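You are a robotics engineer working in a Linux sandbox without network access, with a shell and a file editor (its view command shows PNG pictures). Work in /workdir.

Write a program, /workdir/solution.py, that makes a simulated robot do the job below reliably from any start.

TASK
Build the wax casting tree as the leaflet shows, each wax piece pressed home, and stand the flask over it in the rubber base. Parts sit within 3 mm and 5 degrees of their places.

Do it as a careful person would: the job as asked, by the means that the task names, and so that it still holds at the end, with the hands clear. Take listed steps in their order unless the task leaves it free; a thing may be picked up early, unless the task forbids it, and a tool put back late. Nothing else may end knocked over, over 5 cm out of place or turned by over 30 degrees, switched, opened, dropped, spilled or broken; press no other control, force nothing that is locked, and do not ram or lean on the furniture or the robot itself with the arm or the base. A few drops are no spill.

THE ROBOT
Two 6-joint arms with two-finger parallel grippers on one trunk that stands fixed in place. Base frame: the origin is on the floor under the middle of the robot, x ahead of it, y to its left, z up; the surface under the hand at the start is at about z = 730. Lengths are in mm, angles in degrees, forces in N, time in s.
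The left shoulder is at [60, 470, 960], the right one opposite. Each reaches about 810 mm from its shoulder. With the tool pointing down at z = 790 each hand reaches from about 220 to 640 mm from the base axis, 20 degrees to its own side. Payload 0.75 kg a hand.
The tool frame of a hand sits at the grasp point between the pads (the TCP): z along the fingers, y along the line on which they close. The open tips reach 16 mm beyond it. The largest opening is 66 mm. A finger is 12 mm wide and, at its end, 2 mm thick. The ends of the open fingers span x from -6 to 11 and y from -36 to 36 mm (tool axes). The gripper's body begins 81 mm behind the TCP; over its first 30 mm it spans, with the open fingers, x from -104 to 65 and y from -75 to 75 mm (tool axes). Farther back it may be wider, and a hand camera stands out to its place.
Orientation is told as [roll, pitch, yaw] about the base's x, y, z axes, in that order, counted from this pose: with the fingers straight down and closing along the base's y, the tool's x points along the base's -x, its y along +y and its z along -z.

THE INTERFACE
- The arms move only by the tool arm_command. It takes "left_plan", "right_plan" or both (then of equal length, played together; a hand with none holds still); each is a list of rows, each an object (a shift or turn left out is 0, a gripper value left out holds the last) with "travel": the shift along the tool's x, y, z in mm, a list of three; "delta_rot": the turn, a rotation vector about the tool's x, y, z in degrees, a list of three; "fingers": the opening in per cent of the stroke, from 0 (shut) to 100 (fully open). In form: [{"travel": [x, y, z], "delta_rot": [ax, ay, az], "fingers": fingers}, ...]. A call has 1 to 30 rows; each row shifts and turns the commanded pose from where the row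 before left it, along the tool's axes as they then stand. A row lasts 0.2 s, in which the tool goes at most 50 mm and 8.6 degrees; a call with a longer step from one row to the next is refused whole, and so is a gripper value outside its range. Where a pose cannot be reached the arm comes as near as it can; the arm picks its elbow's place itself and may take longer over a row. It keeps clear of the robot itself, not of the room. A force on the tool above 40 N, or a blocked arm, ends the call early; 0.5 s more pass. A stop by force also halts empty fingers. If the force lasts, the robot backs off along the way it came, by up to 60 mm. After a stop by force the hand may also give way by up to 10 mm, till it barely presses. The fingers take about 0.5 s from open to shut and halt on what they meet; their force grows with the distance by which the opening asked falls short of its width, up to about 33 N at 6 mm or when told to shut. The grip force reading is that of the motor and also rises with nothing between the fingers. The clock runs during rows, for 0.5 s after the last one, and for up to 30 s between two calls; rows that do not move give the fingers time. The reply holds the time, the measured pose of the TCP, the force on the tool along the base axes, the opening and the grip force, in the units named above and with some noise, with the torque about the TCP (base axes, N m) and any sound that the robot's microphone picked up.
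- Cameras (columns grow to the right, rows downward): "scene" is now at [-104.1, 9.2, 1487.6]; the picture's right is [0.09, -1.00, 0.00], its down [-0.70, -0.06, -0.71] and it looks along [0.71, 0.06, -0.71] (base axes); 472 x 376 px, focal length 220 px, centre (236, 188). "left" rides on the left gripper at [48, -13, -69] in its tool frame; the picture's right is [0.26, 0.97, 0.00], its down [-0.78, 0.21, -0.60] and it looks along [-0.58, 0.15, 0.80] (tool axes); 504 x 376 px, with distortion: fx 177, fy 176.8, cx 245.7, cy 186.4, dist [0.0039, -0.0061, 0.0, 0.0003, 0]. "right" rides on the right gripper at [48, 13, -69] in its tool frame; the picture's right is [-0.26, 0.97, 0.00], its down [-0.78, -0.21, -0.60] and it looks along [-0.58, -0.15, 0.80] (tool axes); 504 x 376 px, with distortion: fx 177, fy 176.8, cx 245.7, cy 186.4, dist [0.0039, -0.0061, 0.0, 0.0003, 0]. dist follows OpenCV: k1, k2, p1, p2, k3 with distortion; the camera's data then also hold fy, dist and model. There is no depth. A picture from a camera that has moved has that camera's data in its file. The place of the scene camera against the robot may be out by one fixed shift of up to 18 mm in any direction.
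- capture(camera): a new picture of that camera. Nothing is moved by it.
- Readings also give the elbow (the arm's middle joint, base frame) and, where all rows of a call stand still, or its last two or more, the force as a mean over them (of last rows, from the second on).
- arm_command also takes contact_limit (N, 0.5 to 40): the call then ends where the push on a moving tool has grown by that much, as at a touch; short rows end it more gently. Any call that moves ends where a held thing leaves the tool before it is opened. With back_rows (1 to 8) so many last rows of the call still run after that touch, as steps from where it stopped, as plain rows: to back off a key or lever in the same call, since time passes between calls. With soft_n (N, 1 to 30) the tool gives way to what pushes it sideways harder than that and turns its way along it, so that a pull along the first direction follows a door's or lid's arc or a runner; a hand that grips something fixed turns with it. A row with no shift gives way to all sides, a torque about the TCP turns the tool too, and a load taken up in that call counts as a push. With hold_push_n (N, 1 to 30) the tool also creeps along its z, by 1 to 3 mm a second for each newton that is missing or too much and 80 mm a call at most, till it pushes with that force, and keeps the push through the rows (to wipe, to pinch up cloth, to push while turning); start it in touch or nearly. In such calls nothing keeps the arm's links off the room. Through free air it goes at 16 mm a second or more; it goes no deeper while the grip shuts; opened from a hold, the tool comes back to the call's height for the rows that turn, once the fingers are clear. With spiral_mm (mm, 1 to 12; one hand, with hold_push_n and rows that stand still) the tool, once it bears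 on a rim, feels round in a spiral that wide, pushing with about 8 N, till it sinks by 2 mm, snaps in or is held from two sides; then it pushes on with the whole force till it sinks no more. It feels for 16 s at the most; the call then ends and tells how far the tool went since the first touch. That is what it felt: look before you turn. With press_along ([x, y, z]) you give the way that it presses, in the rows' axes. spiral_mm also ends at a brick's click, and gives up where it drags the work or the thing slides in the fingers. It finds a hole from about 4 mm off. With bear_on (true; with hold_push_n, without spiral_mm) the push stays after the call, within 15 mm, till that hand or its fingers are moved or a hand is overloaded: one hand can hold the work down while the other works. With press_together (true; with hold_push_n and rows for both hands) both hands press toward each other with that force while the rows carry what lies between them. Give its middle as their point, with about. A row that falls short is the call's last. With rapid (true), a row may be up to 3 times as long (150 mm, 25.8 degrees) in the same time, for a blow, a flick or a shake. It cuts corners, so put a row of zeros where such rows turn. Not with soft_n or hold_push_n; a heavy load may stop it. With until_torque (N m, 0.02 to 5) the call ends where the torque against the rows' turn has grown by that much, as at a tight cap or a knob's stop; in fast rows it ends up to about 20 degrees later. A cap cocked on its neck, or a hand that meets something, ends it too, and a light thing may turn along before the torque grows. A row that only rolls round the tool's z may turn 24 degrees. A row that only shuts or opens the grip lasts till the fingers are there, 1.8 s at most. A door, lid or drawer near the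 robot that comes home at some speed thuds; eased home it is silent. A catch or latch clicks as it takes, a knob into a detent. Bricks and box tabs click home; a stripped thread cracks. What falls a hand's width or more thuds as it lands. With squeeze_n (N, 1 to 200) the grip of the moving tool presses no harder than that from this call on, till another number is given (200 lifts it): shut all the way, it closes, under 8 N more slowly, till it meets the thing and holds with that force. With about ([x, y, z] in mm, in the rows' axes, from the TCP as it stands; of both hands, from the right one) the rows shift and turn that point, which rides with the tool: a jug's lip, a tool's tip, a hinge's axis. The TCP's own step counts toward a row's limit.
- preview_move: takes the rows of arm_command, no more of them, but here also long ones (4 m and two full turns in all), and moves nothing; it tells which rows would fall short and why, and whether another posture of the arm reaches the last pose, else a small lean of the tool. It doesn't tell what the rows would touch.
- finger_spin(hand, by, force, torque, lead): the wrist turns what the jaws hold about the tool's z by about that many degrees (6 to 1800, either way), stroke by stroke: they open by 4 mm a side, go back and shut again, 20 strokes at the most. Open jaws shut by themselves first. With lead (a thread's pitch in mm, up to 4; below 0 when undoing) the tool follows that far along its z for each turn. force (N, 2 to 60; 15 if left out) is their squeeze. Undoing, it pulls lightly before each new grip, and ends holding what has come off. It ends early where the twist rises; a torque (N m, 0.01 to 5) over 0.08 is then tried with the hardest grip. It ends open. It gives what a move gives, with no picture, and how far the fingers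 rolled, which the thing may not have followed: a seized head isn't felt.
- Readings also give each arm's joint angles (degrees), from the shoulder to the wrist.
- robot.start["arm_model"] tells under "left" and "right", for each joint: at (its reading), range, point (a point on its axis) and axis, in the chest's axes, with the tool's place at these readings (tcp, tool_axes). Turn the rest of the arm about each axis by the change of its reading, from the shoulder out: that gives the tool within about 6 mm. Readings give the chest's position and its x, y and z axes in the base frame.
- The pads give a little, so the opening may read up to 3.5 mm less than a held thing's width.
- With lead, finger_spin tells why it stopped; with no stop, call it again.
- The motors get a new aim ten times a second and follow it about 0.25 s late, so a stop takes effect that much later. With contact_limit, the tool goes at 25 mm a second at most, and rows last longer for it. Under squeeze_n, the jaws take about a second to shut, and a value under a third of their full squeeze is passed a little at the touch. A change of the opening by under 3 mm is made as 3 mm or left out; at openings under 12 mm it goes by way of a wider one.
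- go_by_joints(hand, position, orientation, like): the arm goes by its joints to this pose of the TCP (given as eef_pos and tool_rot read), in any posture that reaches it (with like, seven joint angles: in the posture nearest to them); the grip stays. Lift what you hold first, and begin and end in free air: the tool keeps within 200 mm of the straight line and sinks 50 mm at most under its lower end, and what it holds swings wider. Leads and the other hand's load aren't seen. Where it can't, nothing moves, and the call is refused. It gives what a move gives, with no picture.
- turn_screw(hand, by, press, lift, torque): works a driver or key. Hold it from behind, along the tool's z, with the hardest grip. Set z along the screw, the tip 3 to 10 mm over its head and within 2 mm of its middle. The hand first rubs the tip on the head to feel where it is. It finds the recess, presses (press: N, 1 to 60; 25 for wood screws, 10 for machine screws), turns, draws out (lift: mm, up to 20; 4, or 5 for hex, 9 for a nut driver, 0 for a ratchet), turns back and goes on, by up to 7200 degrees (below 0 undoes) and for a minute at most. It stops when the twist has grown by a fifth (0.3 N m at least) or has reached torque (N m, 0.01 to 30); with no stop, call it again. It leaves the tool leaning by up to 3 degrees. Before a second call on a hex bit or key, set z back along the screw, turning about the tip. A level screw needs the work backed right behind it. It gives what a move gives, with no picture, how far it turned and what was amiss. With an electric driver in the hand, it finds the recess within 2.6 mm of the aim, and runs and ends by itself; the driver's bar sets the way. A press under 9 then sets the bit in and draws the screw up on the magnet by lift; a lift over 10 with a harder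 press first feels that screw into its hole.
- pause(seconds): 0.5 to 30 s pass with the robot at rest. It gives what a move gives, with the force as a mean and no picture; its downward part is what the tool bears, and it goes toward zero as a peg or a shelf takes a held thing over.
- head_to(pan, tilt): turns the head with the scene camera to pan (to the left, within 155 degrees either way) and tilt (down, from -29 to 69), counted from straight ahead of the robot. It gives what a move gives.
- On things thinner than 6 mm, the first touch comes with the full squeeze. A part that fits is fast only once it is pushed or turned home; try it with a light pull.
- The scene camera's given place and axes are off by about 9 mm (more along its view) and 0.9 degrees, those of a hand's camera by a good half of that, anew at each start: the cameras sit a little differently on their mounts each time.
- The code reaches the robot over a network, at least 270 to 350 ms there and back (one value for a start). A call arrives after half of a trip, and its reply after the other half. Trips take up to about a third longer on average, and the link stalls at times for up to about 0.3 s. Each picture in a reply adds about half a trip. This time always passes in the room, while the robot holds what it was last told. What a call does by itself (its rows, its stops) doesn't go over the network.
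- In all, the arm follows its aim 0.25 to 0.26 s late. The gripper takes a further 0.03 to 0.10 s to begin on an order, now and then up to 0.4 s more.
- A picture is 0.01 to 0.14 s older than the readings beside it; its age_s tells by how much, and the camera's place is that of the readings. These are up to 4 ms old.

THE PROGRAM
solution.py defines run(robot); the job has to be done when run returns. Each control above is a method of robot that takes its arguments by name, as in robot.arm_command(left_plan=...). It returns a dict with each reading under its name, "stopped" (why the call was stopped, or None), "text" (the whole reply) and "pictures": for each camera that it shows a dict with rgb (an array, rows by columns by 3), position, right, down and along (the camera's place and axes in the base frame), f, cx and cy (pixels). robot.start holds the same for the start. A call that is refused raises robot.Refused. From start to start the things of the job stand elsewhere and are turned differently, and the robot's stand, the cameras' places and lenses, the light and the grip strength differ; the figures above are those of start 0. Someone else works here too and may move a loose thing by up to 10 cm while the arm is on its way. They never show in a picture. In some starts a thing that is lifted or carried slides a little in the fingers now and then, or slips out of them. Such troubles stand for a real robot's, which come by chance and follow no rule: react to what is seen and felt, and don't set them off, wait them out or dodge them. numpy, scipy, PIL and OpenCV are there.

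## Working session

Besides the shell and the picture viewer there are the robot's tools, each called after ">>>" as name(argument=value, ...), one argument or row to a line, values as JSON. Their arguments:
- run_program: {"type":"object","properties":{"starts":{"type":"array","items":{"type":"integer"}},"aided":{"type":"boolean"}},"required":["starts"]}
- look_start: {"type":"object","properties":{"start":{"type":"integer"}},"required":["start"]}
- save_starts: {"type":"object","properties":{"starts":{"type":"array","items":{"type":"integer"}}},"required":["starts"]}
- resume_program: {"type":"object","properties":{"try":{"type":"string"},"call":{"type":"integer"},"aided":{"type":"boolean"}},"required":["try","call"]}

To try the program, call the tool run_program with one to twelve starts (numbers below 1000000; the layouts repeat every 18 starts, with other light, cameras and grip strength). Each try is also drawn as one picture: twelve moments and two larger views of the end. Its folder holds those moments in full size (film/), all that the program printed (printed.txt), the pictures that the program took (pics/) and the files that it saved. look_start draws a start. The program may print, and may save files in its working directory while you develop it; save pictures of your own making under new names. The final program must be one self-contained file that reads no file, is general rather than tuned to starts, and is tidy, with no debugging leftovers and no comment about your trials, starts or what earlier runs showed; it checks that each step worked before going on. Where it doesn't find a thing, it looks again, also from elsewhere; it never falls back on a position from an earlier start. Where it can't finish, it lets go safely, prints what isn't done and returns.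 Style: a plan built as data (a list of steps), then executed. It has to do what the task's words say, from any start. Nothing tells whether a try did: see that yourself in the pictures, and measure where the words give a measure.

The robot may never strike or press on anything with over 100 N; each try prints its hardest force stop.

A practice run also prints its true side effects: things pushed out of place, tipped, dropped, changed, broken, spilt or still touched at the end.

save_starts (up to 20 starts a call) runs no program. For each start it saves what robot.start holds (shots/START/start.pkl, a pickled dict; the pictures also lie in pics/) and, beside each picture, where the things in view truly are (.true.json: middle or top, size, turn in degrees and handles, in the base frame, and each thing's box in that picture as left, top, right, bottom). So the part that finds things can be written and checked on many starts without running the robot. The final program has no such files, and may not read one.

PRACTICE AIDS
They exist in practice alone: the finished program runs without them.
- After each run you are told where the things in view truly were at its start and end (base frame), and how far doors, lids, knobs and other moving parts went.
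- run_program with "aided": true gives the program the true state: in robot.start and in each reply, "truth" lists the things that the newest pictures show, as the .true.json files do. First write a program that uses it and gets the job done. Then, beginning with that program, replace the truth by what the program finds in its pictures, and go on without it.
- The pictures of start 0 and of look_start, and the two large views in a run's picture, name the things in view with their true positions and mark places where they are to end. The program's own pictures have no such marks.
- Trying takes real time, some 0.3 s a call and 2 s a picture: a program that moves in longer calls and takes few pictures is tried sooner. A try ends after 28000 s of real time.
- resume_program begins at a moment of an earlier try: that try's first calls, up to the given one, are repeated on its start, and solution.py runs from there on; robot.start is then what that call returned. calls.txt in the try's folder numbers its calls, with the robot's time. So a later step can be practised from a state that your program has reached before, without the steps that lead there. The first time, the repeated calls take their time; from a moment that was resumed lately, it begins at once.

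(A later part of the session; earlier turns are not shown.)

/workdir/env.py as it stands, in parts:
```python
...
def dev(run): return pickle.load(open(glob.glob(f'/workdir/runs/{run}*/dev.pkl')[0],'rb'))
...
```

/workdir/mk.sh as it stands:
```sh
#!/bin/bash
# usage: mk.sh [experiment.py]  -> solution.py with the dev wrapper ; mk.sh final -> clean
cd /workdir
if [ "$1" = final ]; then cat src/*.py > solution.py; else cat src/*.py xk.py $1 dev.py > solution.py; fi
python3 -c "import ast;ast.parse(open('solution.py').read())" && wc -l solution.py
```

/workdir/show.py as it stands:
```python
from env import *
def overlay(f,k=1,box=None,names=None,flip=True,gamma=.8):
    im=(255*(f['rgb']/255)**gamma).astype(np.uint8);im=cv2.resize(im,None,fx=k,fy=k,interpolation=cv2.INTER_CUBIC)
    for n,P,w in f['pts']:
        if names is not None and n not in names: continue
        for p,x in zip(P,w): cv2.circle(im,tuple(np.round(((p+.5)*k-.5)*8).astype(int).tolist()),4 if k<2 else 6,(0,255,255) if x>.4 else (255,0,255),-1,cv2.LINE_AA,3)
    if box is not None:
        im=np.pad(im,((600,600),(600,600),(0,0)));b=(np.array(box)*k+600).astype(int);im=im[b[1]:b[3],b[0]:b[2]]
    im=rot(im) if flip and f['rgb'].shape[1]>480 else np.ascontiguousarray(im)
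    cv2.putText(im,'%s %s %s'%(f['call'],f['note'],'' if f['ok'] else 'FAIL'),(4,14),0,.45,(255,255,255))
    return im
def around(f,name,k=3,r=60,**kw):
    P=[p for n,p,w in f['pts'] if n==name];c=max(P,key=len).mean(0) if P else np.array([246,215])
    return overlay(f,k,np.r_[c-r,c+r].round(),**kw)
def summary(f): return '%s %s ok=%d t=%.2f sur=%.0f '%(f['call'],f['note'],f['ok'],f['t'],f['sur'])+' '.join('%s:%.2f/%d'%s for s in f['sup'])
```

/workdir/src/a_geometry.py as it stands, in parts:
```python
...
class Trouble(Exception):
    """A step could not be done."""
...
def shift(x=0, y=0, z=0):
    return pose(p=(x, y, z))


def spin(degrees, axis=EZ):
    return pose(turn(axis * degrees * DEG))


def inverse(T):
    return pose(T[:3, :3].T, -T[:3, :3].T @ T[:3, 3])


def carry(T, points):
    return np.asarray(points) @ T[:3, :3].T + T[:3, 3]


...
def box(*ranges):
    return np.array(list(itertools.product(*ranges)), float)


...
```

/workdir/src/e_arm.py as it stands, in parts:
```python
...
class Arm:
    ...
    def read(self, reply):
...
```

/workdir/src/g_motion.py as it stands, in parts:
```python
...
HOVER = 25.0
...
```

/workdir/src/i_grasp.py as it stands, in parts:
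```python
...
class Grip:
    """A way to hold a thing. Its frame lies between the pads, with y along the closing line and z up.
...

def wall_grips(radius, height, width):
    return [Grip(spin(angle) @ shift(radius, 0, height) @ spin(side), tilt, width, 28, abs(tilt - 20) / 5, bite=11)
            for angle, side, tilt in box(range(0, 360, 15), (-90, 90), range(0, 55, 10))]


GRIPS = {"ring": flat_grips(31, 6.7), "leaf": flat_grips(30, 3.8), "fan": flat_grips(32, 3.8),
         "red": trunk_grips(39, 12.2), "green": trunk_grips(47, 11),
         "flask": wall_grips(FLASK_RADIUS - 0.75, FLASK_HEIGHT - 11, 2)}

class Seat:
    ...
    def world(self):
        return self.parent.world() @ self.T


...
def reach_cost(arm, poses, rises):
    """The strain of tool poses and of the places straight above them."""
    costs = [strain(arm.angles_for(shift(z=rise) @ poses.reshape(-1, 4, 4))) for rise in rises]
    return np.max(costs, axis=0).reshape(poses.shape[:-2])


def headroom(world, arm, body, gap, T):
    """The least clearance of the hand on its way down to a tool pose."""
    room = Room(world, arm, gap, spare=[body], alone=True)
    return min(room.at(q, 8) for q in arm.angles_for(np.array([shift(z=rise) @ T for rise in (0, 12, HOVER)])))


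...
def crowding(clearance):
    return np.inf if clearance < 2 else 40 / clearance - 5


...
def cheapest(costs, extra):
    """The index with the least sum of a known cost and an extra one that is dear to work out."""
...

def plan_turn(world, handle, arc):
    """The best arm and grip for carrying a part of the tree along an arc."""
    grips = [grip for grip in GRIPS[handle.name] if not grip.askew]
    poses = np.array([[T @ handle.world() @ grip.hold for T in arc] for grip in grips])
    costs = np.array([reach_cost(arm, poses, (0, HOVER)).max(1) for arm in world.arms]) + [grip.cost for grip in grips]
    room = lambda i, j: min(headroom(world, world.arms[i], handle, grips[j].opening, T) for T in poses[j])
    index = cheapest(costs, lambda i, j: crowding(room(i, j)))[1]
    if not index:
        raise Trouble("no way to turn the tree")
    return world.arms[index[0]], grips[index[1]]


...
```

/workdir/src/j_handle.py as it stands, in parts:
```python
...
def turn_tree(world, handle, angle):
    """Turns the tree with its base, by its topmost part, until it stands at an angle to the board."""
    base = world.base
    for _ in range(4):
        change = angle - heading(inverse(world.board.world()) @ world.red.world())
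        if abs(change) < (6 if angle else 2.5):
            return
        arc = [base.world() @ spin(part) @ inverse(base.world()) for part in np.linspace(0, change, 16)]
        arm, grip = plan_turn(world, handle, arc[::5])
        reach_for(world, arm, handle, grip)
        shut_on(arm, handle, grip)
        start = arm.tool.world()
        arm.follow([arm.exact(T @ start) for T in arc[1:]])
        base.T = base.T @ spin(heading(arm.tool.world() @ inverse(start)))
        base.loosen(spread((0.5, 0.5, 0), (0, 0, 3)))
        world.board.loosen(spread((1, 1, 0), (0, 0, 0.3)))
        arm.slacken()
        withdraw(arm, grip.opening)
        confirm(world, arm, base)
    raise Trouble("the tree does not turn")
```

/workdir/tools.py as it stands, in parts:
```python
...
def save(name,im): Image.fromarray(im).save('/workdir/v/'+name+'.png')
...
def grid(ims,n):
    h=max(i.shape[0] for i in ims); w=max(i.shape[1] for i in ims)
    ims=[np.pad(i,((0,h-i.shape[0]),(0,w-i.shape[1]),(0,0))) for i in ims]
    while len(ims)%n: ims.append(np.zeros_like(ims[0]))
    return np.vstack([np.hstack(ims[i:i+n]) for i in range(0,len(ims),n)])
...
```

```bash
cd /workdir && python3 - <<'EOF'
def sub(p,a,b):
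    s=open(p).read();assert a in s,(p,a);open(p,'w').write(s.replace(a,b))
sub('src/i_grasp.py','''def wall_grips(radius, height, width):
    return [Grip(spin(angle) @ shift(radius, 0, height) @ spin(side), tilt, width, 28, abs(tilt - 20) / 5, bite=11)
            for angle, side, tilt in box(range(0, 360, 15), (-90, 90), range(0, 55, 10))]
''','''def wall_grips(radius, top, width):
    return [Grip(spin(angle) @ shift(radius, 0, top - 9 + tilt / 12) @ spin(side), tilt, width, 28, abs(tilt - 20) / 5, bite=9)
            for angle, side, tilt in box(range(0, 360, 15), (-90, 90), range(0, 55, 10))]
''')
sub('src/i_grasp.py','FLASK_HEIGHT - 11, 2)','FLASK_HEIGHT, 2)')
sub('src/i_grasp.py','''def plan_turn(world, handle, arc):
    """The best arm and grip for carrying a part of the tree along an arc."""
    grips = [grip for grip in GRIPS[handle.name] if not grip.askew]
    poses = np.array([[T @ handle.world() @ grip.hold for T in arc] for grip in grips])
    costs = np.array([reach_cost(arm, poses, (0, HOVER)).max(1) for arm in world.arms]) + [grip.cost for grip in grips]
    room = lambda i, j: min(headroom(world, world.arms[i], handle, grips[j].opening, T) for T in poses[j])
    index = cheapest(costs, lambda i, j: crowding(room(i, j)))[1]
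    if not index:
        raise Trouble("no way to turn the tree")
    return world.arms[index[0]], grips[index[1]]
''','''def plan_turn(world, handle, angle):
    """The arm, the grip and the arc that take a part of the tree as far as they can through an angle."""
    grips, centre = [grip for grip in GRIPS[handle.name] if not grip.askew], world.base.world()
    for share in (1, 0.85, 0.7, 0.55):
        arc = [centre @ spin(part) @ inverse(centre) for part in np.linspace(0, share * angle, 16)]
        poses = np.array([[T @ handle.world() @ grip.hold for T in arc[::5]] for grip in grips])
        costs = np.array([reach_cost(arm, poses, (0, HOVER)).max(1) for arm in world.arms])
        room = lambda i, j: min(headroom(world, world.arms[i], handle, grips[j].opening, T) for T in poses[j])
        index = cheapest(costs + [grip.cost for grip in grips], lambda i, j: crowding(room(i, j)))[1]
        if index:
            return world.arms[index[0]], grips[index[1]], arc
    raise Trouble("no way to turn the tree")
''')
sub('src/j_handle.py','''        arc = [base.world() @ spin(part) @ inverse(base.world()) for part in np.linspace(0, change, 16)]
        arm, grip = plan_turn(world, handle, arc[::5])
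''','''        arm, grip, arc = plan_turn(world, handle, change)
''')
EOF
export OMP_NUM_THREADS=1 OPENBLAS_NUM_THREADS=1; (timeout 550 python3 t40.py 7  & timeout 550 python3 t40.py 6 ; wait) 2>&1 | cut -c1-700 | sed -E 's/ o[0-9]+//g; s/ b[0-9]+//g' | uniq; ./mk.sh xt.py
```

```text
6 cpu 14 sim 764 calls 220 pics 132 Rred t45 s60; TURN 28; Lring t47 s59; Lring t42 s58; Lring t42 s52; Lring t42 s50; Lgreen t35 s53; Lleaf t42 s52; Lleaf t42 s57; Lleaf t42 s48; Lleaf t42 s45; Lfan t42 k17 s49; Rflask t50 s49
7 cpu 17 sim 800 calls 232 pics 140 Rred t35 s55; TURN 28; Lring t52 s66; Lring t52 s62; Lring t47 s58; Lring t42 s56; Rgreen t35 s52; Lleaf t52 s57; Lleaf t52 s61; Lleaf t42 s56; Lleaf t42 s52; Lfan t42 k17 s58; Rflask t40 s44
1928 solution.py
```

>>> run_program(
  starts=[12,7,11,1,26,32],
  aided=true,
)

```text
start 12: the program ran to its end; ended at 727 s after 266 calls; force stops 0; side effects: wax ring2 is still touched; wax ring2 does not stay where it was left; picture: runs/024_start12/film.png
truly, at the start (base frame, mm): steel casting flask middle [464.0, -207.0, 809.0], turned 14.0 degrees; red wax tier middle [333.0, -1.0, 762.0], turned -168.0 degrees; green wax tier middle [451.0, -351.0, 766.0], turned -56.0 degrees; beeswax ring middle [360.0, 260.0, 762.0], turned -90.0 degrees; beeswax ring middle [360.0, 210.0, 762.0], turned -90.0 degrees; beeswax ring middle [360.0, 160.0, 762.0], turned -90.0 degrees; beeswax ring middle [360.0, 110.0, 762.0], turned -90.0 degrees; beeswax leaf middle [450.0, 260.0, 765.0], turned -90.0 degrees; beeswax leaf middle [450.0, 210.0, 765.0], turned -90.0 degrees; beeswax leaf middle [450.0, 160.0, 765.0], turned -90.0 degrees; beeswax leaf middle [450.0, 110.0, 765.0], turned -90.0 degrees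; rubber sprue base middle [470.0, -30.0, 750.0], turned -90.0 degrees; casting kit board middle [450.0, -30.0, 741.0], turned -90.0 degrees; striped cloth middle [465.0, 463.0, 757.0], its own corners [[564.0, 511.0, 748.0], [596.0, 466.0, 744.0], [375.0, 345.0, 730.0], [369.0, 514.0, 730.0]], 29% lying open
truly, at the end (base frame, mm): steel casting flask middle [464.0, -207.0, 809.0], turned 14.0 degrees; red wax tier middle [470.0, -30.0, 778.0], turned 168.0 degrees; green wax tier middle [379.0, -297.0, 757.0], turned -95.0 degrees; beeswax ring middle [445.0, -6.0, 759.0], turned 75.0 degrees; beeswax ring middle [471.0, -55.0, 824.0], turned -98.0 degrees; rubber sprue base middle [472.0, -30.0, 754.0], turned -99.0 degrees; casting kit board middle [450.0, -30.0, 741.0], turned -90.0 degrees; casting tree leaflet middle [728.0, -30.0, 863.0], turned -90.0 degrees
Done: find the board.
Done: find the tiers and the flask.
  ! call 54 None ['heard: snap']
Done: press the red tier into the base.
Done: bring the cups within reach.
Trying again: the ring is not where it was.
Trying again: the ring is not where it was.
Trying again: the left arm cannot reach.
Trying again: the left arm cannot reach.
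Trying again: the left arm cannot reach.
Trying again: the left arm cannot reach.
Giving up: the left arm cannot reach. Not done: press the rings into the red cups; press the green tier into the red one; press the leaves into the green cups; press the fan into the top; leave the tree square to the board; stand the flask in the base; take the hands clear.

start 7: the program ran to its end; ended at 618 s after 254 calls; force stops 0; side effects: wax leaf0 is still touched; picture: runs/024_start7/film.png
truly, at the start (base frame, mm): steel casting flask middle [567.0, -290.0, 809.0], turned -180.0 degrees; red wax tier middle [396.0, -246.0, 762.0], turned -170.0 degrees; green wax tier middle [408.0, -15.0, 766.0], turned -52.0 degrees; beeswax ring middle [460.0, 260.0, 762.0], turned -90.0 degrees; beeswax ring middle [460.0, 210.0, 762.0], turned -90.0 degrees; beeswax ring middle [460.0, 160.0, 762.0], turned -90.0 degrees; beeswax ring middle [460.0, 110.0, 762.0], turned -90.0 degrees; beeswax leaf middle [550.0, 260.0, 765.0], turned -90.0 degrees; beeswax leaf middle [550.0, 210.0, 765.0], turned -90.0 degrees; beeswax leaf middle [550.0, 160.0, 765.0], turned -90.0 degrees; beeswax leaf middle [550.0, 110.0, 765.0], turned -90.0 degrees; beeswax fan middle [640.0, 160.0, 764.0], turned -90.0 degrees; rubber sprue base middle [570.0, -30.0, 750.0], turned -90.0 degrees; casting kit board middle [550.0, -30.0, 741.0], turned -90.0 degrees
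truly, at the end (base frame, mm): steel casting flask middle [610.0, -248.0, 809.0], turned 180.0 degrees; red wax tier middle [570.0, -30.0, 774.0], turned -64.0 degrees; green wax tier middle [570.0, -30.0, 814.0], turned -154.0 degrees; beeswax ring middle [581.0, -54.0, 790.0], turned -61.0 degrees; beeswax ring middle [594.0, -18.0, 790.0], turned -62.0 degrees; beeswax ring middle [545.0, -41.0, 790.0], turned -61.0 degrees; beeswax ring middle [558.0, -5.0, 790.0], turned -62.0 degrees; beeswax leaf middle [563.0, -52.0, 874.0], turned -69.0 degrees; beeswax leaf middle [550.0, 210.0, 765.0], turned -90.0 degrees; beeswax leaf middle [550.0, 160.0, 765.0], turned -90.0 degrees; beeswax fan middle [640.0, 160.0, 764.0], turned -90.0 degrees; rubber sprue base middle [570.0, -30.0, 750.0], turned -63.0 degrees; casting kit board middle [550.0, -30.0, 741.0], turned -90.0 degrees; casting tree leaflet middle [830.0, -37.0, 863.0], turned -89.0 degrees
Done: find the board.
Done: find the tiers and the flask.
  ! call 55 None ['heard: snap']
Done: press the red tier into the base.
Done: bring the cups within reach.
  ! call 112 None ['heard: snap']
  ! call 139 None ['heard: snap']
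  ! call 171 None ['heard: snap']
  ! call 202 None ['heard: snap']
Done: press the rings into the red cups.
  ! call 235 None ['heard: snap']
Done: press the green tier into the red one.
Trying again: the left arm cannot reach.
Trying again: the left arm cannot reach.
Trying again: the left arm cannot reach.
Trying again: the left arm cannot reach.
Trying again: the left arm cannot reach.
Trying again: the left arm cannot reach.
Giving up: the left arm cannot reach. Not done: press the leaves into the green cups; press the fan into the top; leave the tree square to the board; stand the flask in the base; take the hands clear.

start 11: the program ran to its end; ended at 798 s after 293 calls; force stops 0; side effects: none; picture: runs/024_start11/film.png
truly, at the start (base frame, mm): steel casting flask middle [362.0, -111.0, 809.0], turned 10.0 degrees; red wax tier middle [474.0, -420.0, 762.0], turned 52.0 degrees; green wax tier middle [581.0, -365.0, 766.0], turned -1.0 degrees; beeswax ring middle [410.0, 160.0, 762.0], turned -90.0 degrees; beeswax ring middle [410.0, 110.0, 762.0], turned -90.0 degrees; beeswax ring middle [410.0, 60.0, 762.0], turned -90.0 degrees; beeswax ring middle [410.0, 10.0, 762.0], turned -90.0 degrees; beeswax leaf middle [500.0, 160.0, 765.0], turned -90.0 degrees; beeswax leaf middle [500.0, 110.0, 765.0], turned -90.0 degrees; beeswax leaf middle [500.0, 60.0, 765.0], turned -90.0 degrees; beeswax fan middle [590.0, 60.0, 764.0], turned -90.0 degrees; rubber sprue base middle [520.0, -130.0, 750.0], turned -90.0 degrees; casting kit board middle [500.0, -130.0, 741.0], turned -90.0 degrees; striped cloth middle [515.0, 363.0, 757.0], its own corners [[614.0, 411.0, 748.0], [646.0, 366.0, 744.0], [425.0, 245.0, 730.0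], [419.0, 414.0, 730.0]], 29% lying open
truly, at the end (base frame, mm): steel casting flask middle [362.0, -111.0, 809.0], turned 10.0 degrees; red wax tier middle [519.0, -130.0, 774.0], turned 90.0 degrees; green wax tier middle [581.0, -365.0, 766.0], turned -1.0 degrees; beeswax ring middle [468.0, -188.0, 743.0], turned -157.0 degrees; beeswax ring middle [492.0, -130.0, 790.0], turned -90.0 degrees; beeswax ring middle [546.0, -130.0, 790.0], turned -89.0 degrees; beeswax leaf middle [500.0, 160.0, 765.0], turned -90.0 degrees; beeswax leaf middle [500.0, 110.0, 765.0], turned -90.0 degrees; beeswax leaf middle [500.0, 60.0, 765.0], turned -90.0 degrees; beeswax leaf middle [500.0, 10.0, 765.0], turned -90.0 degrees; beeswax fan middle [590.0, 60.0, 764.0], turned -90.0 degrees; rubber sprue base middle [519.0, -130.0, 750.0], turned -90.0 degrees; casting kit board middle [500.0, -130.0, 741.0], turned -90.0 degrees; casting tree leaflet middle [781.0, -111.0, 863.0], turned -90.0 degrees; striped cloth middle [515.0, 363.0, 757.0], its own corners [[614.0, 411.0, 748.0], [646.0, 366.0, 744.0], [425.0, 245.0, 730.0], [419.0, 414.0, 730.0]], 29% lying open
Done: find the board.
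Done: find the tiers and the flask.
  ! call 52 None ['heard: snap']
Done: press the red tier into the base.
Done: bring the cups within reach.
  ! call 111 None ['heard: snap']
  ! call 142 None ['heard: snap']
  ! call 173 None ['heard: snap']
Trying again: the ring is not where it was.
Trying again: the ring is not where it was.
Trying again: no way to take the ring to its place.
Trying again: no way to take the ring to its place.
Trying again: no way to take the ring to its place.
Trying again: no way to take the ring to its place.
Giving up: no way to take the ring to its place. Not done: press the rings into the red cups; press the green tier into the red one; press the leaves into the green cups; press the fan into the top; leave the tree square to the board; stand the flask in the base; take the hands clear.

start 1: the program ran to its end; ended at 626 s after 234 calls; force stops 0; side effects: none; picture: runs/024_start1/film.png
truly, at the start (base frame, mm): steel casting flask middle [462.0, -238.0, 809.0], turned 41.0 degrees; red wax tier middle [290.0, -183.0, 760.0], turned 120.0 degrees; green wax tier middle [369.0, -350.0, 766.0], turned 89.0 degrees; beeswax ring middle [310.0, 210.0, 762.0], turned -90.0 degrees; beeswax ring middle [310.0, 160.0, 762.0], turned -90.0 degrees; beeswax ring middle [310.0, 110.0, 762.0], turned -90.0 degrees; beeswax ring middle [310.0, 60.0, 762.0], turned -90.0 degrees; beeswax leaf middle [400.0, 210.0, 765.0], turned -90.0 degrees; beeswax leaf middle [400.0, 160.0, 765.0], turned -90.0 degrees; beeswax leaf middle [400.0, 110.0, 765.0], turned -90.0 degrees; beeswax leaf middle [400.0, 60.0, 765.0], turned -90.0 degrees; beeswax fan middle [490.0, 110.0, 764.0], turned -90.0 degrees; rubber sprue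 base middle [420.0, -80.0, 750.0], turned -90.0 degrees; casting kit board middle [400.0, -80.0, 741.0], turned -90.0 degrees; striped cloth middle [415.0, 413.0, 757.0], its own corners [[514.0, 461.0, 748.0], [546.0, 416.0, 744.0], [325.0, 295.0, 730.0], [319.0, 464.0, 730.0]], 29% lying open; casting tree leaflet middle [681.0, -134.0, 863.0], turned -90.0 degrees
truly, at the end (base frame, mm): steel casting flask middle [462.0, -238.0, 809.0], turned 41.0 degrees; red wax tier middle [420.0, -80.0, 778.0], turned 91.0 degrees; green wax tier middle [369.0, -350.0, 766.0], turned 89.0 degrees; beeswax ring middle [288.0, 115.0, 743.0], turned 33.0 degrees; beeswax ring middle [421.0, -108.0, 792.0], turned -85.0 degrees; beeswax ring middle [447.0, -80.0, 793.0], turned -86.0 degrees; beeswax ring middle [393.0, -81.0, 794.0], turned -87.0 degrees; rubber sprue base middle [420.0, -78.0, 754.0], turned -90.0 degrees; casting kit board middle [400.0, -80.0, 741.0], turned -90.0 degrees; casting tree leaflet middle [681.0, -134.0, 863.0], turned -90.0 degrees
Done: find the board.
Done: find the tiers and the flask.
  ! call 55 None ['heard: snap']
Done: press the red tier into the base.
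Done: bring the cups within reach.
Trying again: the ring is not where it was.
  ! call 134 None ['heard: snap']
  ! call 165 None ['heard: snap']
Trying again: the ring is not where it was.
  ! call 230 None ['heard: snap']
Trying again: no way to take the ring to its place.
Trying again: no way to take the ring to its place.
Trying again: no way to take the ring to its place.
Trying again: no way to take the ring to its place.
Giving up: no way to take the ring to its place. Not done: press the rings into the red cups; press the green tier into the red one; press the leaves into the green cups; press the fan into the top; leave the tree square to the board; stand the flask in the base; take the hands clear.

start 26: the program ran to its end; ended at 220 s after 63 calls; force stops 0; side effects: none; picture: runs/024_start26/film.png
truly, at the start (base frame, mm): steel casting flask middle [479.0, -251.0, 809.0], turned -164.0 degrees; red wax tier middle [314.0, -204.0, 762.0], turned -125.0 degrees; green wax tier middle [297.0, -40.0, 766.0], turned 145.0 degrees; beeswax ring middle [360.0, 260.0, 762.0], turned -90.0 degrees; beeswax ring middle [360.0, 210.0, 762.0], turned -90.0 degrees; beeswax ring middle [360.0, 160.0, 762.0], turned -90.0 degrees; beeswax ring middle [360.0, 110.0, 762.0], turned -90.0 degrees; beeswax leaf middle [450.0, 260.0, 765.0], turned -90.0 degrees; beeswax leaf middle [450.0, 210.0, 765.0], turned -90.0 degrees; beeswax leaf middle [450.0, 160.0, 765.0], turned -90.0 degrees; beeswax leaf middle [450.0, 110.0, 765.0], turned -90.0 degrees; beeswax fan middle [540.0, 160.0, 764.0], turned -90.0 degrees; rubber sprue base middle [470.0, -30.0, 750.0], turned -90.0 degrees; casting kit board middle [450.0, -30.0, 741.0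], turned -90.0 degrees
truly, at the end (base frame, mm): steel casting flask middle [479.0, -251.0, 809.0], turned -164.0 degrees; red wax tier middle [314.0, -204.0, 762.0], turned -125.0 degrees; green wax tier middle [297.0, -40.0, 766.0], turned 145.0 degrees; beeswax ring middle [360.0, 160.0, 762.0], turned -90.0 degrees; beeswax ring middle [360.0, 110.0, 762.0], turned -90.0 degrees; beeswax leaf middle [450.0, 160.0, 765.0], turned -90.0 degrees; beeswax leaf middle [450.0, 110.0, 765.0], turned -90.0 degrees; beeswax fan middle [540.0, 160.0, 764.0], turned -90.0 degrees; striped cloth middle [465.0, 463.0, 757.0], its own corners [[564.0, 511.0, 748.0], [596.0, 466.0, 744.0], [375.0, 345.0, 730.0], [369.0, 514.0, 730.0]], 29% lying open; rubber sprue base middle [470.0, -30.0, 750.0], turned -90.0 degrees; casting kit board middle [450.0, -30.0, 741.0], turned -90.0 degrees; casting tree leaflet middle [728.0, 11.0, 863.0], turned -89.0 degrees; cloth box middle [400.0, 815.0, 755.0], turned -90.0 degrees
Done: find the board.
Done: find the tiers and the flask.
Trying again: the flask is not where it was.
Trying again: the flask is not where it was.
Trying again: the flask is not where it was.
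Trying again: the flask is not where it was.
Trying again: the flask is not where it was.
Trying again: the flask is not where it was.
Giving up: the flask is not where it was. Not done: stand the flask in the base; take the hands clear.

start 32: the program ran to its end; ended at 210 s after 66 calls; force stops 0; side effects: none; picture: runs/024_start32/film.png
truly, at the start (base frame, mm): steel casting flask middle [489.0, -310.0, 809.0], turned 134.0 degrees; red wax tier middle [299.0, -233.0, 762.0], turned -68.0 degrees; green wax tier middle [304.0, -41.0, 766.0], turned 33.0 degrees; beeswax ring middle [310.0, 260.0, 762.0], turned -90.0 degrees; beeswax ring middle [310.0, 210.0, 762.0], turned -90.0 degrees; beeswax ring middle [310.0, 160.0, 762.0], turned -90.0 degrees; beeswax ring middle [310.0, 110.0, 762.0], turned -90.0 degrees; beeswax leaf middle [400.0, 260.0, 765.0], turned -90.0 degrees; beeswax leaf middle [400.0, 210.0, 765.0], turned -90.0 degrees; beeswax leaf middle [400.0, 160.0, 765.0], turned -90.0 degrees; beeswax leaf middle [400.0, 110.0, 765.0], turned -90.0 degrees; beeswax fan middle [490.0, 160.0, 764.0], turned -90.0 degrees; rubber sprue base middle [420.0, -30.0, 750.0], turned -90.0 degrees; casting kit board middle [400.0, -30.0, 741.0], turned -90.0 degrees; casting tree leaflet middle [675.0, -45.0, 863.0], turned -90.0 degrees
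truly, at the end (base frame, mm): steel casting flask middle [489.0, -310.0, 809.0], turned 134.0 degrees; red wax tier middle [299.0, -233.0, 762.0], turned -68.0 degrees; green wax tier middle [304.0, -41.0, 766.0], turned 33.0 degrees; beeswax ring middle [310.0, 110.0, 762.0], turned -90.0 degrees; beeswax leaf middle [400.0, 160.0, 765.0], turned -90.0 degrees; beeswax leaf middle [400.0, 110.0, 765.0], turned -90.0 degrees; beeswax fan middle [490.0, 160.0, 764.0], turned -90.0 degrees; striped cloth middle [415.0, 463.0, 757.0], its own corners [[514.0, 511.0, 748.0], [546.0, 466.0, 744.0], [325.0, 345.0, 730.0], [319.0, 514.0, 730.0]], 29% lying open; casting tree leaflet middle [675.0, -45.0, 863.0], turned -90.0 degrees; rubber sprue base middle [420.0, -30.0, 750.0], turned -90.0 degrees; casting kit board middle [400.0, -30.0, 741.0], turned -90.0 degrees; cloth box middle [350.0, 815.0, 755.0], turned -90.0 degrees; cedar lid middle [597.0, 815.0, 748.0], turned -90.0 degrees
Done: find the board.
Done: find the tiers and the flask.
Trying again: the flask is not where it was.
Trying again: the flask is not where it was.
Trying again: the flask is not where it was.
Trying again: the flask is not where it was.
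Trying again: the flask is not where it was.
Trying again: the flask is not where it was.
Giving up: the flask is not where it was. Not done: stand the flask in the base; take the hands clear.
```

```bash
cd /workdir; for s in 12; do sed -n '/step 4/,$p' runs/024_start$s/trace.txt | cut -c1-260 | grep -v "STASH" | head -42; done; echo; sed -n '/step 2/,$p' runs/024_start26/trace.txt | cut -c1-200 | head -12; echo;  sed -n '/step 2/,$p' runs/024_start32/trace.txt | cut -c1-200 | head -8
```

```text
[58 168s] === step 4 press the rings into the red cups cpu 31
[66 199s]  inspect green [ -85. -275.   13.] True [ -89.2 -245.6    1.9   43.7   40.7  -87.6] world [ 375.6 -296.   759.2] sup 0.79/293
[66 199s] PICK left ring at [-110.  290.    5.] tilt 42 askew 0 to [  0.  -27.   20.2]  cpu 38
[68 209s]   confirm ring sup 0.64/78 moved [-0.3  0.3  0.5  0.1 -0.1  0.1] sur 10
[70 214s]   confirm ring sup 0.42/107 moved [-0.2  0.1 -0.  -0.2  0.3  0.1] sur 10
[72 218s]   confirm ring sup 0.69/92 moved [-0.   0.  -0.3 -0.  -0.   0.3] sur 12
[74 224s]  shut: off [-0.  -0.4  0.3  0.3 -0.2 -0.2] gap 6.7 F [-7.  0.  1.]
[76 227s]   study [(76, 1, 8)] sup 0.79/64 at [-119.   308.3   -3.5   -6.1   -1.6    1.8] sd [1.1  0.95 1.46] slip [ 0.2  0.2 -0.7  0.6 -4.9 -0.4]
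[76 227s]  held: gap 6.7 slip [ 0.2  0.2 -0.7  0.6 -4.9 -0.4] F [ 3. -1.  2.]
[78 235s]   study [(78, 1, 9)] sup 0.70/90 at [-1.4  3.8 24.9  0.2 -0.4 -0.6] sd [0.24 0.84 0.59] slip [-0.1 -0.2 -0.3  1.5 -5.6 -0.8]
[79 244s]   observer True [ -33. -142.  128.] own [ -9. 100. 101.]
[81 244s]   study [(80, 1, 10), (81, 1, 2)] sup 0.74/91 at [-0.7  4.4 25.8  0.1 -0.3  0.4] sd [0.16 0.34 0.17] slip [-0.5 -0.3 -0.2  1.4 -5.6  0. ]
[84 250s]   study [(83, 1, 4), (84, 1, 4)] sup 0.72/82 at [-0.7  1.5 11.9  0.7  0.2  0.6] sd [0.14 0.36 0.16] slip [-0.8 -0.3 -0.3  1.3 -5.3  0.6]
[87 259s]   lower True (-0.7 1.5|11.9|2) (-0.3 0.4|10.9|2) (0.4 -0.5|9.3|2) (0.4 -0.6|9.0|2)
[93 272s]   push False 4~: (-0.4 -0.6|-0.1|8) 8: (0.6 -1.0|-0.2|11) 12: (0.8 -0.9|-0.3|14) 16: (1.1 -1.0|-0.5|18) 20: (1.2 -1.0|-0.7|21) 24: (1.8 -1.4|-1.3|26) []
[96 274s]   study [(95, 1, 16), (96, 1, 25)] sup 0.52/46 at [ 0.7 -2.3 -0.3 -0.8  0.3  0.3] sd [0.25 0.82 0.2 ] slip [-0.9 -0.3  0.   1.1 -6.6  0.3]
[99 280s]   study [(98, 1, 8), (99, 1, 9)] sup 0.54/95 at [-0.9  1.  14.4  5.6  1.5  0.4] sd [0.24 0.59 0.17] slip [ 0.  -0.5 -0.5  0.1 -0.5  0.6]
[102 286s]   study [(101, 1, 3), (102, 1, 6)] sup 0.69/88 at [-0.6  0.1 14.6  0.5  0.2  0.8] sd [0.15 0.43 0.16] slip [ 0.2 -0.6 -0.3  0.1 -0.   1.2]
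[116 311s]   lower True (-0.6 0.1|14.6|-5) (0.7 -0.5|14.0|-4) (0.1 -0.0|12.1|-4) (0.1 -0.3|10.6|-2) (0.3 -0.8|9.6|-1) (0.3 -0.9|9.6|1) (0.4 -1.1|9.6|1) (-0.1 -0.1|9.6|-1) (0.3 0.2|9.7|-1) (0.6 -0.7|9.8|-0) (0.5 -0.8|9.5|1) (0.4 -0.6|9.6|-2) (0.3 -0.6|9.5|-0) (
[125 337s]   push False 4~: (1.9 -1.8|9.0|10) 5~: (2.9 -4.6|8.5|11) 6~: (3.6 -9.9|6.9|10) 6~: (1.1 -16.3|3.2|10) 6~: (-2.3 -23.1|-4.2|7) 10: (-2.8 -24.3|-6.8|11) 14: (-2.8 -25.7|-12.9|11) 18: (-4.4 -22.7|-27.3|15) 22: (-4.0 -22.8|-28.2|27) []
[128 339s]   TROUBLE the ring is not where it was
[128 339s]   study [(127, 0, 3), (128, 0, 1), (127, 0, 3), (128, 0, 4), (127, 0, 3), (128, 0, 1)] sup 0.02/24 at [ -4.4 -23.  -27.2  -2.4  -3.   -3.5] sd [ 1.91 10.03  6.8 ] slip [ 0.2 -0.6 -0.3  0.1 -0.   1.2]
[136 382s]  inspect ring [-120.  290.    7.] False [-110.4  258.5  -11.6  -19.9  111.   117. ] world [357.4 247.8 730.9] sup 0.00/0
[143 408s]  inspect ring [-108. -240.    7.] False [-107.  -241.1   18.7   39.5  170.    11.7] world [ 361.8 -268.   741.8] sup 0.00/0
[151 444s]  inspect ring [-20. 122.   7.] True [ -5.1 164.8  16.9 -16.7 -87.9 136.1] world [456.3 120.  765.9] sup 0.43/83
[151 444s] PICK left ring at [-109.6  240.     4.7] tilt 42 askew 0 to [  0.  -27.   20.2]  cpu 82
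[154 458s]   confirm ring sup 0.72/76 moved [-0.1 -0.   0.1  0.1  0.   0.1] sur 9
[156 462s]   confirm ring sup 0.73/96 moved [ 0.1  0.   0.   0.  -0.   0.2] sur 11
[158 467s]   confirm ring sup 0.77/99 moved [-0.1 -0.  -0.1 -0.   0.   0.2] sur 9
[160 472s]  shut: off [-0.8 -0.  -0.3  0.3  0.1 -0.2] gap 6.7 F [-2. -0.  0.]
[162 476s]   study [(162, 1, 7)] sup 0.83/67 at [-120.1  255.5   -3.7   -5.2   -1.     3.4] sd [1.06 0.97 0.73] slip [-0.2  0.2 -1.5 -0.  -4.4 -0.6]
[162 476s]  held: gap 6.7 slip [-0.2  0.2 -1.5 -0.  -4.4 -0.6] F [ 5. -1.  0.]
[164 482s]   study [(164, 1, 8)] sup 0.66/91 at [-1.1  1.3 26.9 -1.4 -0.3 -0.6] sd [0.24 0.81 0.61] slip [-0.7 -0.3 -1.2  0.8 -6.6 -1.2]
[165 490s]   observer True [  20. -131.  139.] own [-10.  99. 102.]
[167 490s]   study [(166, 1, 4), (167, 1, 4)] sup 0.77/77 at [-0.7  1.  26.6 -2.6 -1.1 -0.8] sd [0.17 0.33 0.16] slip [-1.  -0.6 -1.4  1.6 -7.7 -1.6]
[170 496s]   study [(169, 1, 2), (170, 1, 4)] sup 0.73/81 at [-1.1  0.8 12.  -0.3 -0.4  0.4] sd [0.14 0.33 0.16] slip [-1.  -0.8 -1.6  2.  -8.5 -1.3]
[175 507s]   lower True (-1.1 0.8|12.0|2) (-0.3 0.1|10.4|1) (0.3 -0.2|9.5|2) (0.4 -0.3|9.4|3) (0.5 -0.4|9.4|3) (0.9 -1.0|9.1|5)
[183 527s]   push False 4~: (2.3 -3.7|8.8|10) 5~: (2.4 -7.9|7.2|11) 5~: (1.3 -10.2|1.7|8) 9: (1.6 -10.8|1.6|14) 13: (2.0 -11.6|1.4|18) 17: (-0.1 -10.4|-7.9|17) 21: (-0.2 -10.7|-8.2|20) 25: (-0.6 -10.1|-12.3|19) []
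[186 529s]   study [(185, 0, 7), (186, 0, 0), (185, 0, 12), (186, 0, 0), (185, 1, 12), (186, 0, 0)] sup 0.10/69 at [-1.2  2.4 -0.   1.3  0.2  0.5] sd [1.59 2.59 2.8 ] slip [-14.6  -1.    3.4   2.8  -5.9  -0.3]
[189 539s]   study [(188, 1, 3), (189, 0, 1)] sup 0.03/92 at [-2.7  4.  17.4  0.8  2.9  0.4] sd [1.07 2.98 2.18] slip [-15.3  -1.2   4.2   0.4  -6.9  -0.5]
[192 545s]   study [(191, 1, 6), (192, 0, 0)] sup 0.05/61 at [-3.6 -1.   9.7 -0.8  1.8 -0.9] sd [0.77 2.68 2.13] slip [-14.3  -1.2   4.4  -0.9  -8.4  -1.3]
[195 553s]   lower False (-3.6 -1.0|9.7|-6) (-0.7 0.5|10.9|-4) (1.5 -1.1|10.7|-3) (-2.6 0.9|4.2|-5)

[25 78s] === step 2 stand the flask in the base cpu 19
[25 78s] STASH
[30 98s]  inspect flask [  29. -231.   70.] True [  10.  -218.8   -1.2    0.1    0.2 -163.5] world [ 472.9 -252.6  809.2] sup 0.54/400
[30 98s] PICK right flask at [  10.  -218.8   -1.2] tilt 20 askew 0 to [ 0.  0. 10.]  cpu 23
[33 108s]   TROUBLE the flask is not where it was
[33 108s]   confirm flask sup 0.37/247 moved [0. 0. 0. 0. 0. 0.] sur 10
[37 121s]  inspect flask [  11. -225.   70.] True [  10.3 -219.3   -2.3    0.1    0.2 -163.5] world [ 474.1 -252.9  808.2] sup 0.47/299
[37 121s] PICK right flask at [  10.3 -219.3   -2.3] tilt 20 askew 0 to [ 0.  0. 10.]  cpu 27
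[39 127s]   TROUBLE the flask is not where it was
[39 127s]   confirm flask sup 0.31/271 moved [0. 0. 0. 0. 0. 0.] sur 18
[43 142s]  inspect flask [  11. -219.   70.] True [  10.1 -219.8   -1.7   -0.1    0.2 -163.7] world [ 474.2 -253.2  808.6] sup 0.45/321
[43 142s] PICK right flask at [  10.1 -219.8   -1.7] tilt 20 askew 0 to [ 0.  0. 10.]  cpu 34

[27 84s] === step 2 stand the flask in the base cpu 17
[27 84s] STASH
[27 84s] PICK right flask at [  69.7 -280.5   -0.2] tilt 20 askew 0 to [ 0.  0. 10.]  cpu 17
[30 95s]   confirm flask sup 0.54/117 moved [-1.5 -1.1 -0.9 -0.1 -0.2  0.1] sur 16
[32 99s]   TROUBLE the flask is not where it was
[32 99s]   confirm flask sup 0.28/183 moved [0. 0. 0. 0. 0. 0.] sur 3
[36 112s]  inspect flask [  71. -279.   70.] True [  70.4 -280.2   -0.6   -0.3    0.4 -166.3] world [ 494.1 -308.4  809.2] sup 0.55/289
[36 112s] PICK right flask at [  70.4 -280.2   -0.6] tilt 20 askew 0 to [ 0.  0. 10.]  cpu 23
```

```bash
cd /workdir && for s in 11 1 7; do echo "#### $s"; sed -n '/step 3/,$p' runs/024_start$s/trace.txt | grep -E "PICK|observer|lower|push|TROUBLE|inspect|released|step" | sed -E 's/ sup .*//; s/ +/ /g' | cut -c1-210 | uniq | head -48; done
```

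```text
#### 11
[56 150s] === step 3 bring the cups within reach cpu 26
[56 150s] === step 4 press the rings into the red cups cpu 26
[56 150s] PICK left ring at [-110. 140. 4.6] tilt 42 askew 0 to [-110. 140. 5.] relay cpu 28
[71 193s] observer True [ 89. -121. 152.] own [-16. 88. 103.]
[79 208s] lower True (-0.8 2.6|15.1|4) (-1.7 0.2|12.8|4) (-0.7 -0.1|9.8|3) (-0.6 -0.3|9.0|6)
[80 212s] push True 4~: (-1.4 -0.3|0.2|5) []
[84 219s] released ring at [-0.3 -0. -0.1 0.2 -0.6 0.2]
[84 219s] PICK right ring at [-110.3 140. 4.9] tilt 22 askew -17 to [ 0. 27. 20.2] cpu 48
[102 272s] observer True [-16. 165. 66.] own [ -6. -68. 127.]
[110 284s] lower True (-1.6 0.0|14.0|3) (-0.4 0.5|11.3|1) (-0.5 0.0|10.6|2) (-0.4 0.0|8.0|3)
[111 288s] push True 4~: (-1.9 -2.2|0.5|8) ['snap']
[115 295s] released ring at [ 0.1 -0. -0. 0.1 -0.4 1.9]
[115 295s] PICK right ring at [-110.3 190.4 4.7] tilt 32 askew 0 to [27. 0. 20.2] cpu 58
[131 340s] observer True [-57. 121. 46.] own [ -8. -83. 111.]
[140 355s] lower True (0.7 0.9|17.8|1) (0.5 0.6|17.2|4) (-0.3 -0.3|14.6|4) (0.0 -0.5|10.9|3) (-1.0 -0.1|8.7|3)
[142 360s] push True 4~: (-1.8 -1.4|0.8|7) 8: (-1.1 -1.4|-0.5|12) ['snap']
[146 367s] released ring at [-0. -0. -0. 0.3 -0.3 0.9]
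[146 367s] PICK right ring at [-110. 240. 4.9] tilt 42 askew 0 to [-27. 0. 20.2] cpu 66
[160 407s] observer True [-18. 145. 125.] own [ -8. -87. 109.]
[170 425s] lower True (1.0 2.2|17.6|3) (-0.4 -0.8|15.7|-0) (0.3 -0.3|13.9|3) (0.4 1.1|12.9|3) (0.2 1.0|10.9|4) (-0.5 0.1|7.7|4)
[173 432s] push True 4~: (-1.6 -0.8|0.3|4) 8: (-1.4 -1.1|-0.1|8) 12: (-1.0 -1.5|-1.5|11) ['snap']
[177 439s] released ring at [-0.1 -0.1 -0.1 0.5 -0.1 0.7]
[177 439s] PICK right ring at [-110. 290.2 4.7] tilt 52 askew -9 to [ 0. -27. 20.2] cpu 76
[195 488s] observer True [-72. 111. 114.] own [ -8. -90. 86.]
[206 507s] lower True (-0.2 2.0|18.2|3) (0.2 -0.4|16.4|4) (-0.1 -0.5|14.2|3) (0.3 0.1|11.6|3) (-0.1 0.3|9.4|3) (0.6 1.2|9.7|4) (-0.6 -0.5|9.0|1)
[215 530s] push False 4~: (0.1 1.1|7.2|10) 4~: (0.4 3.7|6.5|9) 5~: (-1.1 9.5|3.4|8) 5~: (-1.2 13.4|0.7|9) 9: (-0.9 13.5|0.6|12) 13: (-0.5 13.6|0.3|15) 17: (-2.7 12.2|-8.3|14) 21: (-3.3 11.6|-13.2|19) 25: (-2.9 
[218 532s] TROUBLE the ring is not where it was
[225 566s] inspect ring [ 62. 162. 7.] False [ 64.4 191. 3.9 -10.3 9. 11.2] world [586.3 63. 761.6]
[232 586s] inspect ring [ 45. -318. 7.] False [ 39. -310.7 17.9 162.1 9.1 39.3] world [ 565.1 -445.7 741.4]
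[240 613s] inspect ring [ -55. -235. 7.] False [ -62.7 -237.8 17.8 -17.3 149.1 5.5] world [ 464.1 -366.7 741.8]
[250 656s] inspect ring [-95. 165. 7.] False [-116.7 146.6 6.7 -63.8 34. 36.2] world [405. 32.5 752.6]
[256 675s] inspect ring [ 62. 240. 7.] False [ 60.3 252.6 18.5 47.5 146. -15.3] world [586.7 115.3 742. ]
[264 702s] inspect ring [ 128. -328. 7.] False [ 123.3 -357.3 43.4 -71.2 112.6 -2.8] world [ 652.7 -482.8 768.8]
[270 719s] inspect ring [85. 48. 7.] False [ 82. 32.6 20.7 -28. 144.5 15.5] world [610. -93.9 744.3]
[278 747s] inspect ring [-60. -48. 7.] True [-32.6 -46.6 25.4 -12.3 -10.6 154.9] world [ 483.4 -179.7 782.2]
[278 747s] PICK right ring at [-32.6 -46.6 25.4] tilt 42 askew 0 to [ 0. -27. 20.2] cpu 113
[280 754s] TROUBLE the ring is not where it was
[287 780s] inspect ring [ 62. 142. 7.] False [ 62.3 165.8 4.5 -46.1 -22.3 -41.2] world [581.4 47.9 755.1]
[293 797s] inspect ring [-50. -48. 7.] True [-45.2 -74.3 4.4 -60.5 -76.8 -45.9] world [ 467.2 -188.8 742.2]
[293 797s] TROUBLE no way to take the ring to its place
#### 1
[59 153s] === step 3 bring the cups within reach cpu 28
[59 153s] === step 4 press the rings into the red cups cpu 28
[59 153s] PICK left ring at [-110. 290. 4.8] tilt 42 askew 0 to [ 0. -27. 20.2] cpu 28
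[75 204s] observer False [ -50. -352. 280.] own [-21. 94. 91.]
[89 232s] lower True (1.0 1.9|12.8|2) (1.5 0.6|11.0|2) (1.3 0.3|11.8|2) (1.1 0.3|11.6|2) (0.1 -0.2|11.4|3) (0.7 -1.0|9.6|3) (0.9 -0.9|11.4|2) (1.4 -0.8|12.6|1) (0.8 0.2|11.9|-0) (0.9 0.9|9.7|1) (0.6 0.5|9.6|2) 
[98 257s] push False 4~: (0.4 -1.4|7.7|9) 4~: (1.0 -3.7|7.0|11) 5~: (1.7 -6.8|6.4|11) 6~: (1.7 -11.1|4.3|10) 6~: (0.9 -15.7|1.7|9) 10: (0.2 -17.9|0.1|12) 14: (-1.5 -19.9|-2.5|12) 18: (-4.3 -22.4|-6.5|11) 22: (-
[100 259s] TROUBLE the ring is not where it was
[108 294s] inspect ring [-120. 210. 7.] True [-120.7 190.6 4.4 10.3 34.6 19.3] world [318.9 107.3 758.5]
[108 294s] PICK left ring at [-110. 240. 5.] tilt 42 askew 0 to [ 0. -27. 20.2] cpu 54
[124 348s] observer True [-122. -71. 52.] own [-20. 93. 91.]
[133 366s] lower True (0.9 -1.0|19.3|-2) (0.3 1.5|16.2|-3) (-0.6 1.0|13.1|-2) (-1.4 1.4|10.5|-2) (-1.2 1.1|8.5|-1)
[134 369s] push True 4~: (-1.3 1.1|0.0|8) ['snap']
[138 376s] released ring at [-0.1 0. -0.1 -0.2 0.1 0.9]
[138 376s] PICK left ring at [-109.8 190.1 4.8] tilt 42 askew 25 to [27. 0. 20.2] cpu 77
[151 420s] observer True [-150. -47. 91.] own [-19. 91. 92.]
[162 441s] lower True (-0.2 0.1|15.1|3) (-0.0 -0.9|14.5|2) (0.3 -0.8|13.2|2) (1.9 -0.2|10.3|3) (1.9 -0.7|13.2|1) (1.2 -0.2|12.1|-0) (-0.2 1.2|8.8|1)
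[165 448s] push True 4~: (-0.4 1.3|1.3|7) 8: (0.1 0.9|1.4|11) 12: (0.4 1.1|0.3|17) ['snap']
[169 455s] released ring at [-0.1 -0. -0.1 -0.4 0.1 0.6]
[169 455s] PICK left ring at [-120.7 191.2 4.4] tilt 42 askew 0 to [-27. 0. 20.2] cpu 95
[171 461s] TROUBLE the ring is not where it was
[180 496s] inspect ring [-120. 190. 7.] True [-121.7 179.9 0.8 -41.4 -76.4 -43.9] world [296.7 112.1 742.1]
[180 496s] PICK left ring at [-110. 140. 4.9] tilt 42 askew 0 to [-27. 0. 20.2] cpu 103
[195 547s] observer True [-112. -119. 95.] own [-17. 92. 98.]
[203 561s] lower True (0.1 -0.7|14.9|4) (-0.2 -0.5|13.4|3) (-0.2 0.4|10.6|3) (0.1 0.4|9.1|4)
[211 580s] push False 4~: (1.2 -0.9|8.5|10) 5~: (0.7 -2.1|2.8|7) 5~: (1.1 -3.0|0.8|13) 9: (1.1 -3.4|0.8|12) 13: (1.4 -3.8|0.9|18) 17: (1.6 -4.1|0.8|22) 21: (1.6 -4.2|0.7|25) 25: (1.8 -4.2|0.6|29) []
[227 608s] lower True (-1.3 0.5|12.8|-6) (-0.6 -0.3|12.4|-3) (-0.4 -0.3|12.1|1) (0.3 -1.1|12.2|3) (0.4 -1.4|12.3|4) (0.6 -1.8|12.1|5) (0.2 -0.7|11.1|-1) (-0.0 -0.1|9.0|0)
[230 619s] push True 4~: (0.3 -0.0|5.4|7) 4~: (0.7 -0.9|5.4|10) 5~: (0.9 -1.6|4.3|12) ['snap']
[234 626s] released ring at [-0.1 -0.3 0.4 0.8 0.2 1.5]
[234 626s] TROUBLE no way to take the ring to its place
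#### 7
[59 165s] === step 3 bring the cups within reach cpu 31
[76 198s] === step 4 press the rings into the red cups cpu 34
[76 198s] PICK left ring at [-110.1 290. 4.7] tilt 57 askew 0 to [ 0. -27. 20.2] cpu 34
[91 245s] observer True [-102. -57. 112.] own [-15. 94. 74.]
[107 271s] lower True (1.2 2.7|11.5|4) (-2.7 -1.3|10.5|5) (-2.9 -1.5|11.6|4) (-0.9 -1.6|14.1|4) (-0.4 -1.3|14.0|0) (-1.0 0.5|10.0|-2) (0.8 1.3|10.3|0) (0.9 0.8|9.9|1) (0.4 0.9|9.4|1) (0.3 -0.2|11.0|4) (-0.3 -0.
[112 281s] push True 4~: (-0.9 -0.2|1.0|5) 8: (-0.7 -0.6|1.0|11) 12: (-0.7 -0.9|0.9|10) 16: (-0.6 -1.0|0.7|10) 20: (-0.8 -0.7|-0.1|9) ['snap']
[116 288s] released ring at [-0.1 0.1 -0.3 -0.3 -0. -0.4]
[116 288s] PICK left ring at [-110.1 240. 4.8] tilt 52 askew 0 to [27. 0. 20.2] cpu 50
[130 328s] observer True [-112. -50. 91.] own [-15. 93. 82.]
[136 338s] lower True (-0.3 2.8|12.3|3) (-0.2 1.4|9.1|5)
[139 345s] push True 4~: (-0.0 1.6|1.6|5) 8: (0.2 1.1|1.1|14) 12: (0.3 0.8|-0.0|18) ['snap']
[143 352s] released ring at [ 0. 0.1 -0.3 -0.4 0. -0.9]
[143 352s] PICK left ring at [-110.2 189.9 4.9] tilt 47 askew 0 to [-27. 0. 20.2] cpu 64
[159 401s] observer True [-91. -78. 82.] own [-15. 90. 91.]
[168 417s] lower True (0.3 3.0|12.8|-6) (0.7 0.3|13.7|-2) (0.3 0.5|10.9|-1) (0.3 -0.1|10.7|0) (-0.1 0.3|8.7|1)
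[171 424s] push True 4~: (-1.3 1.2|0.8|7) 8: (-1.4 1.1|0.6|12) 12: (-1.2 0.6|-0.3|15) ['snap']
[175 430s] released ring at [-0.1 0.2 -0.3 -0.6 0.1 0.5]
[175 430s] PICK left ring at [-110.1 139.9 5.1] tilt 42 askew 0 to [ 0. 27. 20.2] cpu 78
[189 468s] observer True [ -58. -103. 89.] own [-14. 87. 101.]
[200 486s] lower True (-0.0 1.1|15.7|-6) (0.8 -1.2|16.5|-2) (0.9 -1.5|16.4|-2) (-0.5 1.6|12.6|-4) (-0.2 1.0|11.6|-2) (0.3 0.4|10.5|-0) (0.0 -0.0|9.1|1)
[202 492s] push True 4~: (-0.1 0.2|1.0|7) 8: (0.1 -0.3|-0.3|11) ['snap']
[206 498s] released ring at [ 0. -0. 0. -0.4 -0.1 -1.4]
[206 498s] === step 5 press the green tier into the red one cpu 93
[206 498s] PICK right green at [-162.3 15.1 0.6] tilt 35 askew 0 to [ 0. 0. 36.5] cpu 93
[223 545s] observer True [ 54. 134. 49.] own [-74. 11. 113.]
[231 559s] lower True (-0.2 1.3|14.5|4) (0.6 0.5|11.8|1) (-0.8 -0.2|10.1|1) (-0.5 -0.4|7.9|1)
[235 568s] push True 4~: (-1.0 0.4|0.6|4) 8: (-0.9 0.2|0.2|8) 12: (-1.1 0.1|-0.4|12) 16: (-1.0 0.4|-1.0|18) ['snap']
[239 574s] released green at [-0.1 -0. -0.2 -0.1 -0.3 0.1]
[239 574s] === step 6 press the leaves into the green cups cpu 101
[239 574s] PICK left leaf at [-19.7 290.2 5. ] tilt 47 askew 0 to [-17.7 -17.7 31.3] cpu 101
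[252 617s] observer True [-64. -99. 60.] own [-8. 89. 94.]
[254 617s] TROUBLE the left arm cannot reach
```

```bash
cd /workdir && cat > t44.py <<'EOF'
from show import *
def fits(run,calls):
    D=dev(run);return [[f for f in D['fits'] if f['call']==c][-1] for c in calls]
def held(f,name,k=7,r=30,names=None):
    T=max([T for n,T in f['poses'] if n==name],key=lambda T:T[2,3]);c=carry(inverse(f['cam']),carry(T,[0,0,18]));c=c[:2]/c[2]*177+[246,186]
    return overlay(f,k,np.r_[c-r,c+r].round(),names=names)
if __name__=='__main__':
    ims=[]
    for run,calls in(('024_start12',(78,83)),('024_start1',(126,125)),('024_start11',(133,132))):
        for f in fits(run,calls): ims+=[held(f,'ring',5,30,names=()),held(f,'ring',5,30)]
    save('a',grid(ims,4))
EOF
export OMP_NUM_THREADS=1 OPENBLAS_NUM_THREADS=1; python3 t44.py
```

```text
Traceback (most recent call last):
  File "/workdir/t44.py", line 10, in <module>
    for f in fits(run,calls): ims+=[held(f,'ring',5,30,names=()),held(f,'ring',5,30)]
             ~~~~^^^^^^^^^^^
  File "/workdir/t44.py", line 3, in fits
    D=dev(run);return [[f for f in D['fits'] if f['call']==c][-1] for c in calls]
                       ~~~~~~~~~~~~~~~~~~~~~~~~~~~~~~~~~~~~~~^^^^
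IndexError: list index out of range
```

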